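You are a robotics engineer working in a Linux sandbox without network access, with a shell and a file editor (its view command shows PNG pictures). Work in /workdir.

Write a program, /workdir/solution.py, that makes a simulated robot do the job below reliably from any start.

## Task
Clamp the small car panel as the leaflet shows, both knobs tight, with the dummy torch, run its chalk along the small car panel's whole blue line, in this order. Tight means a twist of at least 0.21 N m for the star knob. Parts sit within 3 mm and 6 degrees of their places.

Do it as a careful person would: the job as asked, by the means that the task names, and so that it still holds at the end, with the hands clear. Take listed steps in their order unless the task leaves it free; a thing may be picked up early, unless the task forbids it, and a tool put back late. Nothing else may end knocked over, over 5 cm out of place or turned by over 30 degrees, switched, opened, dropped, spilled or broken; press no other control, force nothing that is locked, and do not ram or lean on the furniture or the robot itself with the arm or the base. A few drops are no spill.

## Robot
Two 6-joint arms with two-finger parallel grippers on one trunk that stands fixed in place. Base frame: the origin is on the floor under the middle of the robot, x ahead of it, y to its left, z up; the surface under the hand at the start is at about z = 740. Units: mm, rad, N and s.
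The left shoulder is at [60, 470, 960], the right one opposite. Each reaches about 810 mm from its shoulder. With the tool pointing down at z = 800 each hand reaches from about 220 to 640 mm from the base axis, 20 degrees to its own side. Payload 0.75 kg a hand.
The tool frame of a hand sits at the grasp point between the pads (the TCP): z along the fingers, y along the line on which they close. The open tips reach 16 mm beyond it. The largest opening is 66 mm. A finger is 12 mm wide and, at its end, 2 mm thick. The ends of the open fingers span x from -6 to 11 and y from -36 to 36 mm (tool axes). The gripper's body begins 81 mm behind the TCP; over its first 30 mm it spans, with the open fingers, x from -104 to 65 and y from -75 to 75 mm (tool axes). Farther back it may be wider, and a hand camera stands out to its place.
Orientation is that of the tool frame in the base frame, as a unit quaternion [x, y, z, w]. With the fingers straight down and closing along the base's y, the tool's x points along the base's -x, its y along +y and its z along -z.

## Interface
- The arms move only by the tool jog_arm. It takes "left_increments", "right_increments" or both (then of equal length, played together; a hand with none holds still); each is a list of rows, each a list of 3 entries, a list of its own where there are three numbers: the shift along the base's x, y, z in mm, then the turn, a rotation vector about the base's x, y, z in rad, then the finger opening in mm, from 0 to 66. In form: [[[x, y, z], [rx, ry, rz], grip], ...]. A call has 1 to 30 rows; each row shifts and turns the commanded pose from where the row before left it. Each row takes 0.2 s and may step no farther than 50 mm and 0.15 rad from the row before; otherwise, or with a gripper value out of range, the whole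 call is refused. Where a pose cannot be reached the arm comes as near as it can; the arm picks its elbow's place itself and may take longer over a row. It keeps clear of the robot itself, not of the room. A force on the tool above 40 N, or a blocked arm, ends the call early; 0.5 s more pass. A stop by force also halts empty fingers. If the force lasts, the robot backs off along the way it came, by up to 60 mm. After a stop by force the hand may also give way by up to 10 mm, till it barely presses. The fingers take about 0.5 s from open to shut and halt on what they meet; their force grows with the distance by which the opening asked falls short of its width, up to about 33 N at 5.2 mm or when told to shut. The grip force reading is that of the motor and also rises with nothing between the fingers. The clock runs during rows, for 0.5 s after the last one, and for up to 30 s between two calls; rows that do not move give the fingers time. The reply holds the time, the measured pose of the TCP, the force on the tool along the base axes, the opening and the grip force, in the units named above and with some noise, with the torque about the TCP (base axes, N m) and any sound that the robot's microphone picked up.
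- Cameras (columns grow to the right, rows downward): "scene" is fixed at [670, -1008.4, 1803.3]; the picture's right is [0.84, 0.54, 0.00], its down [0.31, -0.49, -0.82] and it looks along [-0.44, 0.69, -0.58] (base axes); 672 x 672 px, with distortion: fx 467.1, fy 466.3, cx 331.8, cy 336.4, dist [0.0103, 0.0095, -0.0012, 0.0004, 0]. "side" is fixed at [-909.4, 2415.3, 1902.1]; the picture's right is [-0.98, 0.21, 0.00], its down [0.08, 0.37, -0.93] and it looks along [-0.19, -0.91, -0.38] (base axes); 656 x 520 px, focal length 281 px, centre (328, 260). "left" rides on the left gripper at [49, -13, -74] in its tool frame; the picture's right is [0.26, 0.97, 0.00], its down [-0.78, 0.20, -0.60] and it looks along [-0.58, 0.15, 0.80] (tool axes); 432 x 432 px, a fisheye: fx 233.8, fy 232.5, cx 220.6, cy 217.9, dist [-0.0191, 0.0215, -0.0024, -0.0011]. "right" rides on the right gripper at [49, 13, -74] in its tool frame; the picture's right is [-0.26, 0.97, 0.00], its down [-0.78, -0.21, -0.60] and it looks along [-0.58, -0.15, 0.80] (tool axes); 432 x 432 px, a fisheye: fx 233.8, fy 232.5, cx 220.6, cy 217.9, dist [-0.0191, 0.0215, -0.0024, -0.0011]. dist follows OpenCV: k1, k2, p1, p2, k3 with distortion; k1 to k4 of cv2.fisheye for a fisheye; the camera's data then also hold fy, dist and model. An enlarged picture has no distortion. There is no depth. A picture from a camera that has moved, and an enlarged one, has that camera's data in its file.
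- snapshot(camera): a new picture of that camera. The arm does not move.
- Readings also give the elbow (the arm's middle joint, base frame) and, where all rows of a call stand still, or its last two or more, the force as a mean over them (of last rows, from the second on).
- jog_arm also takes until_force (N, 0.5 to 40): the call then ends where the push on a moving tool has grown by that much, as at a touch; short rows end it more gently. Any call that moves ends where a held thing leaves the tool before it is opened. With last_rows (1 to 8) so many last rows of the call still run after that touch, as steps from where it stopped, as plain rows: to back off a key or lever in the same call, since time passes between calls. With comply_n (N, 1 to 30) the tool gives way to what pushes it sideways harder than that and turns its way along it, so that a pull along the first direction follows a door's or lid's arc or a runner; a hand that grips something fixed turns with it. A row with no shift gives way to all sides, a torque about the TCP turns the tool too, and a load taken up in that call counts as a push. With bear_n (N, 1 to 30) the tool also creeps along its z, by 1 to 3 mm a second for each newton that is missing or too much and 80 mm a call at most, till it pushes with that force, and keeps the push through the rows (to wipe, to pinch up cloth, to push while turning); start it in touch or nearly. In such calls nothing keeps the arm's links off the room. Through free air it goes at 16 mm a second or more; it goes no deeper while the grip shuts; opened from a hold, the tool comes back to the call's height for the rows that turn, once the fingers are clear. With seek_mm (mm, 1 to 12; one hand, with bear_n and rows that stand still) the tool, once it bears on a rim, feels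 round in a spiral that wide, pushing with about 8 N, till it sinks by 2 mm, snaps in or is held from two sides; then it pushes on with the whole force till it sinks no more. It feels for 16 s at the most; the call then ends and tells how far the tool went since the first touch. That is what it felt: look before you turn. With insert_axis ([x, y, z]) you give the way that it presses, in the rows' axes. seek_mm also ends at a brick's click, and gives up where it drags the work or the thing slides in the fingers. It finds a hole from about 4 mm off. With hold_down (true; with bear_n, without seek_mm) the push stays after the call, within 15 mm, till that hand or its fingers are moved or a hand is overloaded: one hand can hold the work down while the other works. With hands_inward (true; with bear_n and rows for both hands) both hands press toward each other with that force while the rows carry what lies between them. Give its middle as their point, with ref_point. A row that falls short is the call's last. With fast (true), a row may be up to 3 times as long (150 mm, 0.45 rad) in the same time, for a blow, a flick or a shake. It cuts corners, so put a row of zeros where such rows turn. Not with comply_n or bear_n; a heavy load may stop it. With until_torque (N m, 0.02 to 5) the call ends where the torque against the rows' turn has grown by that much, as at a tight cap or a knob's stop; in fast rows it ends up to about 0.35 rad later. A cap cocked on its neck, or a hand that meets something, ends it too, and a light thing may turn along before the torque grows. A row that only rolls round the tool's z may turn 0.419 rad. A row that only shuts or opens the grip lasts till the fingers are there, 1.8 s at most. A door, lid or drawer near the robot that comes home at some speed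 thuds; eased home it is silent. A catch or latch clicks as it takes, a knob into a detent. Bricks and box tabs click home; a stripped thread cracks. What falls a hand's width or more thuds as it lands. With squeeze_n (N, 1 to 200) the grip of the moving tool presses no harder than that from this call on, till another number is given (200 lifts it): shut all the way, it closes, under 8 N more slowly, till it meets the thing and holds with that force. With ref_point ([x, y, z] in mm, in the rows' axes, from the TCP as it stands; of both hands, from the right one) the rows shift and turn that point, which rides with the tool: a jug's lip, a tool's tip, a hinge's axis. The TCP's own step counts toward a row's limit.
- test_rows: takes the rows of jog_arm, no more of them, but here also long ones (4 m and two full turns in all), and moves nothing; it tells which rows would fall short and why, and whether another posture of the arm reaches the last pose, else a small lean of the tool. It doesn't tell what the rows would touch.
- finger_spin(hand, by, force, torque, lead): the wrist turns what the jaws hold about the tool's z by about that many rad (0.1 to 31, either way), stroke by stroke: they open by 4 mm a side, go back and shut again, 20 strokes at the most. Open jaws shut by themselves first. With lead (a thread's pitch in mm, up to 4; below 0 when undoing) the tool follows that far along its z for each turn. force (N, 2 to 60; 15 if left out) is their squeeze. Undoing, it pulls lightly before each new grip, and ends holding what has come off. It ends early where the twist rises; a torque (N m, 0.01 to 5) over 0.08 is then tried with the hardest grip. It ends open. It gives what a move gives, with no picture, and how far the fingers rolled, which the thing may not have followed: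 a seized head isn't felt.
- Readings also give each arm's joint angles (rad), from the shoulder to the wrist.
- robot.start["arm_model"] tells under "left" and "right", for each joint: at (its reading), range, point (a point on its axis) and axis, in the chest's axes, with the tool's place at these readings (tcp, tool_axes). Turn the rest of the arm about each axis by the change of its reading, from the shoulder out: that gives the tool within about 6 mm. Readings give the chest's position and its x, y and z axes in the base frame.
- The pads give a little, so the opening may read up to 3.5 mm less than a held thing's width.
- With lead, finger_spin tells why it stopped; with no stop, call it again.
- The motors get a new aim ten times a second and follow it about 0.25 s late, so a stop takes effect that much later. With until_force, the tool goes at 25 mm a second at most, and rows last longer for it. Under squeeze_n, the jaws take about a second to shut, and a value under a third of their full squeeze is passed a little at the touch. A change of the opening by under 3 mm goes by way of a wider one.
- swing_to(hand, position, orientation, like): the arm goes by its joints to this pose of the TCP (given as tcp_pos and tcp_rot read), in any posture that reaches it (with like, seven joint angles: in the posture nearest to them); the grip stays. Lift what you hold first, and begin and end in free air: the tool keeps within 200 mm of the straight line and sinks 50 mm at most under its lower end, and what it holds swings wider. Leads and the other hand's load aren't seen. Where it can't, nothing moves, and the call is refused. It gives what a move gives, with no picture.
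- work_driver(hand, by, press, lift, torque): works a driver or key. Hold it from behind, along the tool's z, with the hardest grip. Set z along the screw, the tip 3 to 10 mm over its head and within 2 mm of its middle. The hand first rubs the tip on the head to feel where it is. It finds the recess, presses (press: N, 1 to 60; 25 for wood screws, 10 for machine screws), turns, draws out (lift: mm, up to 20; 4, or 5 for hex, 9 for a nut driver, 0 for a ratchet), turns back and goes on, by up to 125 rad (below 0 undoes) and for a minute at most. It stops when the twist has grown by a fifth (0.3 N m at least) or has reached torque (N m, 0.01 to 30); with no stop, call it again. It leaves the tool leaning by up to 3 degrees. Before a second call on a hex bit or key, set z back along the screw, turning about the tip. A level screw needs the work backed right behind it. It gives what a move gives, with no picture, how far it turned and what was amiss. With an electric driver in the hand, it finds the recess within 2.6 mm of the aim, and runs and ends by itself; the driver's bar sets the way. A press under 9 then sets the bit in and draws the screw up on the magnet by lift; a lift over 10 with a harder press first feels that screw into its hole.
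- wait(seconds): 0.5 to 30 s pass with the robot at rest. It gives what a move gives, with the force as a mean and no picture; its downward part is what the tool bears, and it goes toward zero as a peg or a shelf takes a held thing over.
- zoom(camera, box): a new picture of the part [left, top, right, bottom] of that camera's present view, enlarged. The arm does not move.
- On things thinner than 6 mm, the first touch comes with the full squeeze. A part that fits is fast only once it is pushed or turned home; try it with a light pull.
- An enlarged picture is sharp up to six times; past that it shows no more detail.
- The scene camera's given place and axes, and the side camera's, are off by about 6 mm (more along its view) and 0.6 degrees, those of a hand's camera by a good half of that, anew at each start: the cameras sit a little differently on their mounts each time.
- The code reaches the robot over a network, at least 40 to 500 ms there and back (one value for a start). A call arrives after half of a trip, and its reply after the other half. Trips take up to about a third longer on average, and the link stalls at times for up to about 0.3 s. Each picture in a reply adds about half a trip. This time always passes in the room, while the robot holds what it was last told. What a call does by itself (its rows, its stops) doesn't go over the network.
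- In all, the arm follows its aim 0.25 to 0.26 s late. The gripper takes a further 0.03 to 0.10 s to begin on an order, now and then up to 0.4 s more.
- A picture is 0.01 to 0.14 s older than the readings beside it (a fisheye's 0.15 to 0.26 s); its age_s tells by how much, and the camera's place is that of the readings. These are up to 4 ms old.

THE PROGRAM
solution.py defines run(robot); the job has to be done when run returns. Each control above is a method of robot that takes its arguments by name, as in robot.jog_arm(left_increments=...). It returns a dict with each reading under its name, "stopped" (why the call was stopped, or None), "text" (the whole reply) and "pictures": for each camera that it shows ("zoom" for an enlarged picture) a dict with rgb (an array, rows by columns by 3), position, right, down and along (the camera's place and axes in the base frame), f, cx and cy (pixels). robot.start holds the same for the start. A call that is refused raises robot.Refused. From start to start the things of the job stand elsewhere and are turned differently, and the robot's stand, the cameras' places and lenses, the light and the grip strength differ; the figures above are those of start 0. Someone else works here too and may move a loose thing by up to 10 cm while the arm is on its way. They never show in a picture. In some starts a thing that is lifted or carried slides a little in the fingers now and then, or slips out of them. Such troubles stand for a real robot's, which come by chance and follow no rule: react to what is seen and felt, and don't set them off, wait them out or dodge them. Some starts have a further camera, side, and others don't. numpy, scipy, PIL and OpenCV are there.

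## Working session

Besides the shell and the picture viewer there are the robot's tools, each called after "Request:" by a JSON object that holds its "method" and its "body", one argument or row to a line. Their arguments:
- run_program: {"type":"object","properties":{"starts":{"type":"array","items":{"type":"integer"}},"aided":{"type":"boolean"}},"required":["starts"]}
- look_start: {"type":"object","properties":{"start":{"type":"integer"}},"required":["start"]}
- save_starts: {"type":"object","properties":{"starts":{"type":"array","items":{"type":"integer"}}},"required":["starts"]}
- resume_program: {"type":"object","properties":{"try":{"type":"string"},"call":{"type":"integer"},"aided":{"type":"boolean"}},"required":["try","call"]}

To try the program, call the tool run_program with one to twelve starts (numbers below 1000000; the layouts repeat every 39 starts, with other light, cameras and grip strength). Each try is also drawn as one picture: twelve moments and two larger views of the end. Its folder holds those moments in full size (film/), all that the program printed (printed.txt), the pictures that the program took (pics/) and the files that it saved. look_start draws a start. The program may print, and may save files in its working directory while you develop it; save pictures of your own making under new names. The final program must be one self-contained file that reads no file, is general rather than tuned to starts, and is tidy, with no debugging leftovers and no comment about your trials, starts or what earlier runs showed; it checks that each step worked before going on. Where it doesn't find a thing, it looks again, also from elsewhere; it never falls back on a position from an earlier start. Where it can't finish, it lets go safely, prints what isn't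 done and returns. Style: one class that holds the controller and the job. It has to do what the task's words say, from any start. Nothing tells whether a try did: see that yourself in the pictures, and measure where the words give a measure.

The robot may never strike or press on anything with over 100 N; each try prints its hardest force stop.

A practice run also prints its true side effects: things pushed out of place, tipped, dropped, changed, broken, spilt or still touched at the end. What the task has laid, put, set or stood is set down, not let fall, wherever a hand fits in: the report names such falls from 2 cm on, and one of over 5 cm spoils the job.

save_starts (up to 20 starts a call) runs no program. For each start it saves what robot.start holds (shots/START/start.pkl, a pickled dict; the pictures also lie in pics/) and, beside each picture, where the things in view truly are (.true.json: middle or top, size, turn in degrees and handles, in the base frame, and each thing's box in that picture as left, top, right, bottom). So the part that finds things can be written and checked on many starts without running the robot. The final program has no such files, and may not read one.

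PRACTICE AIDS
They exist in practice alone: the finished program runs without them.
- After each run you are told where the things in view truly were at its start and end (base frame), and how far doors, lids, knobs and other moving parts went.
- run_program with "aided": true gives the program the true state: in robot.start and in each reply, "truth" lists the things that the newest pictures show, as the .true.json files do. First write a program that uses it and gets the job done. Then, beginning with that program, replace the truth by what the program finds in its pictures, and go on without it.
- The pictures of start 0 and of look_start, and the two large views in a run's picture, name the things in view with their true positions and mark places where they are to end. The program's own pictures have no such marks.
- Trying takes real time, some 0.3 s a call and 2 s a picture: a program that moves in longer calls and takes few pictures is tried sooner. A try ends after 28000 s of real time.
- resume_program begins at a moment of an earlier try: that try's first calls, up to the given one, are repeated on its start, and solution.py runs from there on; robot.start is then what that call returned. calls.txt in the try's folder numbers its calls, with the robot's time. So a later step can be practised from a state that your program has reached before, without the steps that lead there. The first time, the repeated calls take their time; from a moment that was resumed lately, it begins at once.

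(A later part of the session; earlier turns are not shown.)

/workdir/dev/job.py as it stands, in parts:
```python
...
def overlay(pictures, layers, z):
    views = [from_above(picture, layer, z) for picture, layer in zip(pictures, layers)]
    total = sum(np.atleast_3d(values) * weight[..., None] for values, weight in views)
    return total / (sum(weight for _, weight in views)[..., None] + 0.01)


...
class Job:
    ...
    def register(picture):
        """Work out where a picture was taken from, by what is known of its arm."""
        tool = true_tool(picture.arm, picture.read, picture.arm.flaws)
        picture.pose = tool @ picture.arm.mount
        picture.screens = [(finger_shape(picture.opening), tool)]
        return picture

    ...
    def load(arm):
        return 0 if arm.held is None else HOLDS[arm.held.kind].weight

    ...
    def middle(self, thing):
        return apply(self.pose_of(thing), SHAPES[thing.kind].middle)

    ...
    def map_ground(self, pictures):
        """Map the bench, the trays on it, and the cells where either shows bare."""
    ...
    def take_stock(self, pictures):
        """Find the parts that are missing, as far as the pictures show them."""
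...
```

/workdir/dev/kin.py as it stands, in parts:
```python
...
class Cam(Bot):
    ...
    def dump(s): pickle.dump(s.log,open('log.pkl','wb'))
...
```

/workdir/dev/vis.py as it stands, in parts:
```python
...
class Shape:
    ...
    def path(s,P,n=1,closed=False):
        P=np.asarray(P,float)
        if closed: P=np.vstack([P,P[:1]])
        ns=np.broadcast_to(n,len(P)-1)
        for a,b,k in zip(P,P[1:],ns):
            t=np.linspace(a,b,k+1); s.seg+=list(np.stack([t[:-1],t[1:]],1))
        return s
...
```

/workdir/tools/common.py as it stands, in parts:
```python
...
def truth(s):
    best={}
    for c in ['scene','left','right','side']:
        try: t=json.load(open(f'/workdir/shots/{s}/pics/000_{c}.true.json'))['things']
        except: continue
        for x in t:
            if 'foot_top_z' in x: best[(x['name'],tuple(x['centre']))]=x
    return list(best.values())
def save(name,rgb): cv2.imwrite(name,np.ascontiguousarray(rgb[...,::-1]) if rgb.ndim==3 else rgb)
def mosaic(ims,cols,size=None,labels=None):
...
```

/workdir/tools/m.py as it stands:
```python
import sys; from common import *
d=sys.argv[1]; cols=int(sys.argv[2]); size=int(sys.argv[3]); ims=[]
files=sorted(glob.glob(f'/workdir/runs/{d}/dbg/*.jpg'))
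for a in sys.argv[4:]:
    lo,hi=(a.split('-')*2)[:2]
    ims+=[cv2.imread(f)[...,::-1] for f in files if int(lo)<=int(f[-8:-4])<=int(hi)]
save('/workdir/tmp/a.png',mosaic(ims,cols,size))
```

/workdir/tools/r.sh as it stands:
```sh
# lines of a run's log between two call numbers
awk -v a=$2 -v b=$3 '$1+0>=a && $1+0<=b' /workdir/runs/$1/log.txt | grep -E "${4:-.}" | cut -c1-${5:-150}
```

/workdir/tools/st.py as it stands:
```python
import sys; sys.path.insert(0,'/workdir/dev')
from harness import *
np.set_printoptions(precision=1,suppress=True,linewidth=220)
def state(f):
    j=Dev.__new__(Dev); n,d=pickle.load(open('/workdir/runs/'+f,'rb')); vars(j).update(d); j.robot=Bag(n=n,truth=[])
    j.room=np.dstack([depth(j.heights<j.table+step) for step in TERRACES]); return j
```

```bash
cd /workdir/tools; python3 - <<'E'
from common import *
for s in (5,15,13,18,8,7):
    print(s,[(t['name'],t['centre'],t['size'],t['yaw']) for t in truth(s) if t['name'] not in('jig rail','locating pin','small car panel','jig strap','thrust collar','star knob','dummy torch','black plug','black hose','blue clamp tray','blue panel tray','trim jig') and abs(t['centre'][1])<500 and 200<t['centre'][0]<950])
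E
cat > sv.py <<'E'
# offline search on the pictures that a run pickled at take_stock
from st import *
from common import *
KIND={'jig rail':'rail','locating pin':'pin','small car panel':'panel','jig strap':'strap','thrust collar':'collar','star knob':'knob','dummy torch':'torch'}
def stock(run,n=None):
    f=sorted(glob.glob('/workdir/runs/%s/dbg/*_stock.pkl'%run)); f=f[0] if n is None else [x for x in f if int(x.split('/')[-1][:4])<=int(n)][-1]
    d,P,T=pickle.load(open(f,'rb')); j=Job.__new__(Job); vars(j).update(d); j.trace=lambda *w:None; j.T=T
    for p in P: p.image=cv2.GaussianBlur(np.float32(p.rgb),(0,0),0.8); Job.register(p)
    return j,P
if __name__=='__main__':
  for run in sys.argv[1:]:
    j,P=stock(run); t=time.time()
    if os.environ.get('V'): j.trace=lambda *w:print('  ',*w) if w[0] in('search',) and w[1] in os.environ['V'] else None
    j.map_ground(P); j.take_stock(P); T=truth(int(run.split('start')[1])%39)
    print(run,'t%.0f'%(time.time()-t),*['%s%d %.0f(%.2f)'%(x.kind,x.stance,min([norm(j.middle(x)-t['centre']) for t in T if KIND.get(t['name'])==x.kind],default=-1),x.merit) for x in j.things if x.kind!='holder'],'truth',sum(t['name'] in KIND for t in T))
    pickle.dump((0,{k:v for k,v in vars(j).items() if k not in('trace','room','cands')}),open('/workdir/runs/%s/new_survey.pkl'%run,'wb'))
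E
cat > hm.py <<'E'
# the bench from above with the height map's contours
from sv import *
ims=[]
for run in sys.argv[1:]:
    j,P=stock(run); k=state(run+('/new_survey.pkl' if os.path.exists('/workdir/runs/%s/new_survey.pkl'%run) else '/mark_parts.pkl'))
    im=np.uint8(overlay(P,[p.image for p in P],742).clip(0,255)); im=cv2.resize(im,None,fx=2,fy=2)
    for h,c in((8,(0,255,0)),(22,(255,255,0)),(60,(255,0,255)),(150,(255,0,0))):
        cv2.drawContours(im,[2*x for x in cv2.findContours(np.uint8(k.heights>740+h),cv2.RETR_LIST,cv2.CHAIN_APPROX_NONE)[0]],-1,c,1)
    ims.append(np.ascontiguousarray(im.transpose(1,0,2)[::-1,::-1]))
save('/workdir/tmp/a.png',mosaic(ims,1))
E
python3 hm.py 035_start5 035_start18
```

```text
5 []
15 []
13 []
18 []
8 []
7 []
```

View /workdir/tmp/a.png

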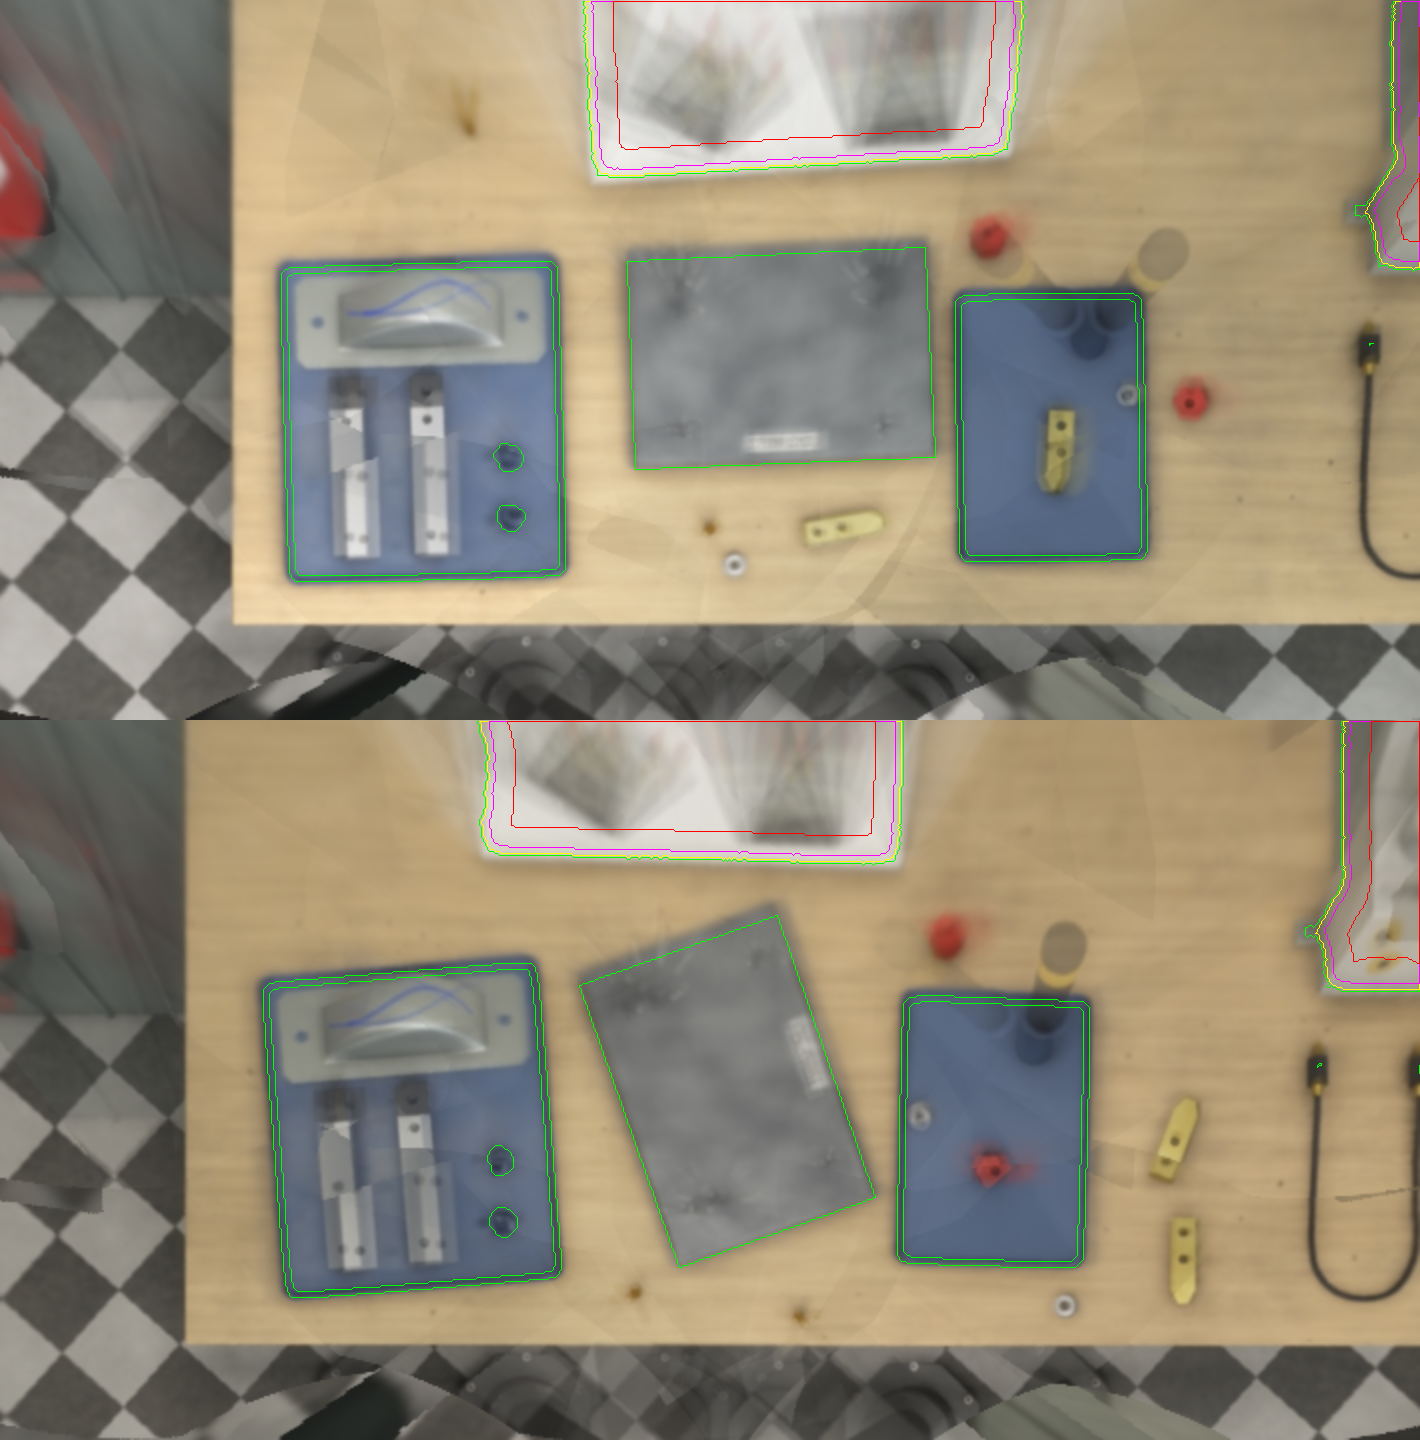

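```bash
cd /workdir/tools; for r in ../runs/03[15]_*; do echo $r; grep -E "plan panel|held panel" $r/log.txt | cut -c1-125 | head -8; done; python3 m.py 035_start5 3 480 479-488
```

```text
../runs/031_start1
333 414 == plan panel left 0.0 tilt 18 [-0.0, -0.0, 0.0] [592.7 407.3 747.5] 0 [484.1  94.4 775. ] True
354 438 held panel 0.9 [ 0.1 -0.1 -0.2 -0.1 -0.2  0.3] w 51.9 2
356 443 held panel 0.85 [ 0.1 -0.1  0.  -0.2 -0.3  0.4] w 51.9 4
368 455 held panel 0.89 [ 0.2 -0.1 -0.  -0.1 -0.7  0.4] w 51.8 5
../runs/031_start13
336 471 == plan panel left 0.7 tilt 45 [-0.0, 0.0, 0.0] [597.1 380.4 746.6] 0 [538.3  50.1 775.9] True
356 496 held panel 0.88 [-0.2 -0.1  0.3 -0.1 -0.6  0.3] w 51.7 0
358 502 held panel 0.85 [-0.2 -0.1  0.4 -0.2 -0.9  0.5] w 51.7 5
369 512 held panel 0.84 [-0.2 -0.  -0.2 -0.4 -1.8  0.4] w 51.7 1
../runs/031_start15
267 368 == plan panel left 3.1 tilt 50 [-0.0, -0.0, 0.0] [583.3 292.5 744.5] 0 [511.1 -51.5 775.5] True
287 391 held panel 0.81 [-0.1  0.1  0.8 -0.4  4.  -0.6] w 51.6 0
289 397 held panel 0.72 [-0.1  0.1  1.3 -0.4  7.6 -0.5] w 51.6 0
305 416 held panel 0.75 [-0.   0.   1.2 -0.3  6.6 -0.5] w 51.6 2
../runs/031_start17
280 413 == plan panel left 0.1 tilt 23 [0.0, 0.0, 0.0] [569.4 413.4 746.4] 0 [506.9  67.9 775.8] True
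298 436 held panel 0.92 [-0.  -0.2  0.1 -0.2 -0.1 -0.2] w 51.7 0
301 444 held panel 0.9 [-0.1 -0.1  0.2 -0.2 -0.2 -0.2] w 51.7 5
312 456 held panel 0.92 [-0.  -0.2  0.2 -0.2 -0.4 -0.1] w 51.7 3
../runs/031_start18
../runs/031_start4
275 400 == plan panel left 0.2 tilt 32 [0.0, 0.0, 0.0] [598.5 369.5 747.6] 0 [499.5  48.3 775.9] True
294 426 held panel 0.92 [ 0.3 -0.1 -0.3 -0.3 -0.5  0.9] w 52.0 1
296 432 held panel 0.87 [ 0.2 -0.1 -0.1 -0.4 -0.4  0.8] w 52.0 3
308 446 held panel 0.91 [ 0.3 -0.2 -0.4 -0.3 -1.1  0.9] w 52.0 5
../runs/031_start5
316 496 == plan panel left 2.9 tilt 50 [-0.0, -0.0, 0.0] [576.3 298.5 744.7] 0 [524.5 -61.6 775.2] True
335 522 held panel 0.82 [-0.   0.   1.2  0.2  5.1 -0.4] w 51.9 0
337 528 held panel 0.69 [ 2.4 -0.2  1.5  0.4 13.7  2.1] w 51.6 2
347 544 held panel 0.71 [ 4.2 -0.3  1.4 -1.7 24.2  3.1] w 51.7 4
358 559 held panel 0.76 [ 4.5 -0.2  1.8 -2.  22.9  3.3] w 52.0 1
367 569 held panel 0.79 [ 4.3 -0.   2.4 -2.  22.3  3.1] w 52.0 0
../runs/031_start8
../runs/035_start0
579 871 == plan panel left 0.4 tilt 41 [0.0, 0.0, -0.0] [549.3 328.6 745.5] 0 [488.3   1.  776. ] True
601 900 held panel 0.88 [-0.2 -0.  -0.1  0.3 -0.5 -0.1] w 51.7 1
../runs/035_start13
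316 432 == plan panel left 0.7 tilt 45 [-0.0, 0.0, 0.0] [595.9 380.4 746. ] 0 [538.3  49.9 776.9] True
338 460 held panel 0.88 [-0.3 -0.1  0.1 -0.4 -0.   0.2] w 51.8 2
340 465 held panel 0.85 [-0.3 -0.1  0.2 -0.5 -0.3  0.3] w 51.8 0
348 473 held panel 0.85 [-0.2 -0.1 -0.1 -0.6  0.   0.1] w 51.8 2
353 476 held panel 0.86 [-0.2 -0.1 -0.2 -0.5 -0.5  0.4] w 51.8 5
../runs/035_start18
../runs/035_start2
322 511 == plan panel left 0.5 tilt 41 [0.0, 0.0, -0.0] [586.8 347.2 743.8] 0 [518.2  34.8 773.6] True
344 544 held panel 0.9 [ 0.2  0.  -0.1  0.   0.   0.1] w 51.5 1
346 550 held panel 0.89 [ 0.2 -0.  -0.1 -0.1 -0.6  0.2] w 51.5 3
358 565 held panel 0.88 [ 0.3 -0.1 -0.1 -0.  -0.4  0.3] w 51.5 1
364 571 held panel 0.9 [ 0.4 -0.1 -0.2  0.  -0.6  0.3] w 51.5 1
../runs/035_start3
309 478 == plan panel left 0.3 tilt 36 [0.0, 0.0, 0.0] [581.6 373.2 746.3] 0 [503.2  26.6 775.6] True
331 509 held panel 0.91 [ 0.3 -0.1  0.1 -0.4 -0.   0.3] w 51.9 2
333 516 held panel 0.87 [ 0.3 -0.2  0.  -0.5 -0.6  0.5] w 51.9 5
341 524 held panel 0.89 [ 0.3 -0.2 -0.  -0.6 -0.3  0.5] w 51.9 0
346 529 held panel 0.9 [ 0.5 -0.2 -0.1 -0.5 -0.9  0.5] w 52.0 5
../runs/035_start5
467 726 == plan panel left 3.1 tilt 50 [-0.0, -0.0, 0.0] [577.  298.5 744.8] 0 [525.4 -62.  775. ] True
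488 753 held panel 0.81 [-0.2  0.1  0.7  0.1  4.8 -0.6] w 51.9 0
495 774 == plan panel left 3.2 tilt 50 [-0.0, -0.0, 0.0] [605.1 176.8 763. ] 0 [525.4 -62.  775. ] True
516 801 held panel 0.83 [-0.3 -0.   0.7  0.2  4.  -0.1] w 51.8 2
518 806 held panel 0.71 [ 1.2  0.3  3.5 -3.3  8.6 -0.5] w 51.8 1
529 819 held panel 0.78 [ 1.3  0.3  3.8 -2.8  8.4 -0.5] w 51.7 0
534 824 held panel 0.78 [ 1.4  0.4  3.8 -3.   8.6 -0.5] w 51.7 3
../runs/035_start7
496 849 == plan panel left 0.1 tilt 27 [-0.0, -0.0, 0.0] [590.4 363.7 745. ] 0 [494.9  42.6 774.6] True
515 877 held panel 0.9 [ 0.1 -0.1 -0.  -0.1  0.1  0.3] w 51.6 2
../runs/035_start8
```

View /workdir/tmp/a.png

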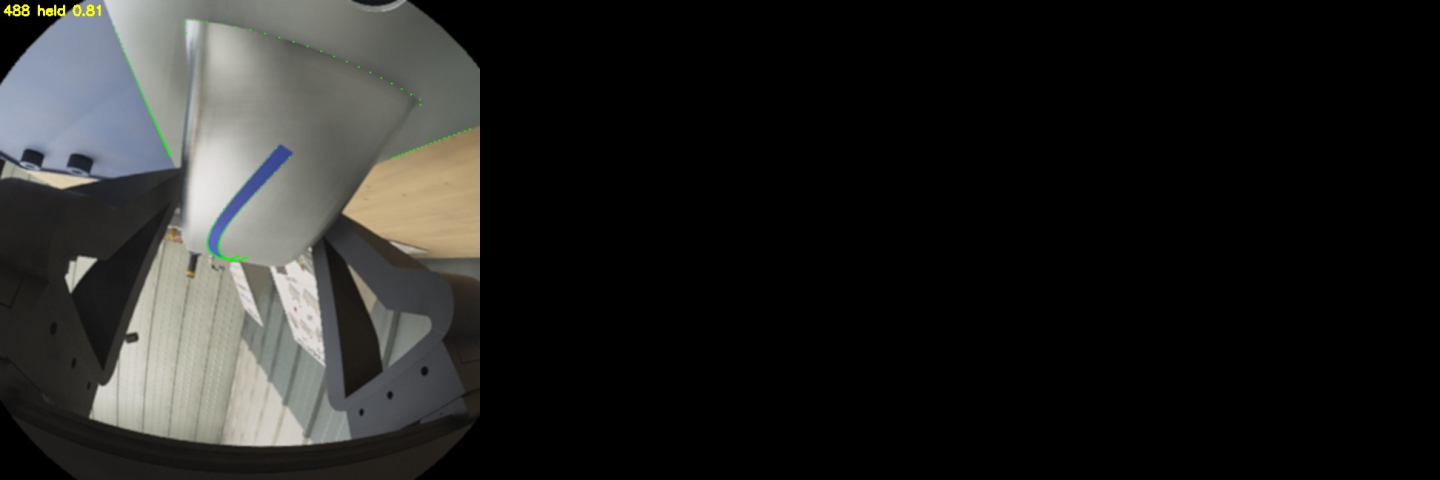

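```bash
cd /workdir/tools; sh r.sh 035_start2 641 664 . 150 | head -40; sh r.sh 035_start3 472 476 . 150 | head;  sh r.sh 035_start3 455 472 'plan|route|grip' 150 | head; python3 hm.py 035_start7 035_start13
```

```text
641 1018 RECOVERED strap
641 1018 == plan strap right 1.1 tilt 41 [0.0, -0.0, -0.0] [ 642.2 -279.7  739.7] 0 [574.1 -69.9 775.6] True
641 1018 route 0.6 1 [341. 116. 806.] [ 290.  470. 1042.] [ 290.  470. 1030.]
643 1024 route 2.6 5 [ 289. -481. 1026.] [ 641. -283.  870.] [ 641. -283.  806.]
647 1030 locate strap 0.69 [ 0.6  1.4 -5.  -0.3 -0.1 -0.4]
649 1034   hover [-0.3  1.6  0.4] [0. 0. 0.] [ 0.3  0.1 -0. ]
652 1036 locate strap 0.63 [ 0.1  1.5 -0.3  0.4  0.   0.2]
652 1036   lower [ -0.3   2.7 -16.1] [0. 0.] [-7.1 -0.5  2. ]
653 1038   lower [  0.3   1.1 -11.4] [ 1.  -0.6] [-8.3 -0.1  3. ]
654 1039   lower [ 0.6  0.6 -8.4] [0.2 0.4] [-7.9 -0.2  2.2]
655 1040   lower [-0.4 -1.5 -5.2] [0.1 1.3] [-6.1 -0.2  2.2]
656 1041   lower [ 0.6 -1.2 -1. ] [0.1 1. ] [-7.6  0.2  2.3]
657 1042   lower [-2.  -0.3 -0.7] [-2.   1.4] [0.8 0.2 0.2]
658 1044 gripped 23.4 [ 0.3  0.5 -0.1]
660 1046 held strap 0.61 [ 0.4 -0.1 -0.6  0.   0.9  0. ] w 23.4 4
660 1046 route 3.6 7 [ 642. -282.  920.] [571. -70. 920.] [571. -70. 851.]
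661 1049 TROUBLE stopped in row 9 (right hand): the held thing left the tool; the commanded pose is now the measured one
661 1049 route 0.6 1 [ 641. -279.  916.] [ 290. -470. 1042.] [ 290. -470. 1030.]
663 1054 route 0.6 1 [ 290. -481. 1029.] [ 615. -282.  942.] [ 615. -282.  930.]
472 738 RECOVERED knob
472 738 == plan collar right 0.4 tilt 27 [-0.0, 0.0, 0.0] [ 471.3 -309.1  743.1] 0 [566.5 -74.8 789.6] True
472 738 route 4.6 9 [ 457. -194.  895.] [ 471. -313.  895.] [ 471. -313.  806.]
459 715 gripped 31.0 [-0.3 -0.5 -0.4]
461 717 route 1.6 3 [ 402. -384.  820.] [ 456. -198.  820.] [ 456. -198.  795.]
472 738 == plan collar right 0.4 tilt 27 [-0.0, 0.0, 0.0] [ 471.3 -309.1  743.1] 0 [566.5 -74.8 789.6] True
472 738 route 4.6 9 [ 457. -194.  895.] [ 471. -313.  895.] [ 471. -313.  806.]
```

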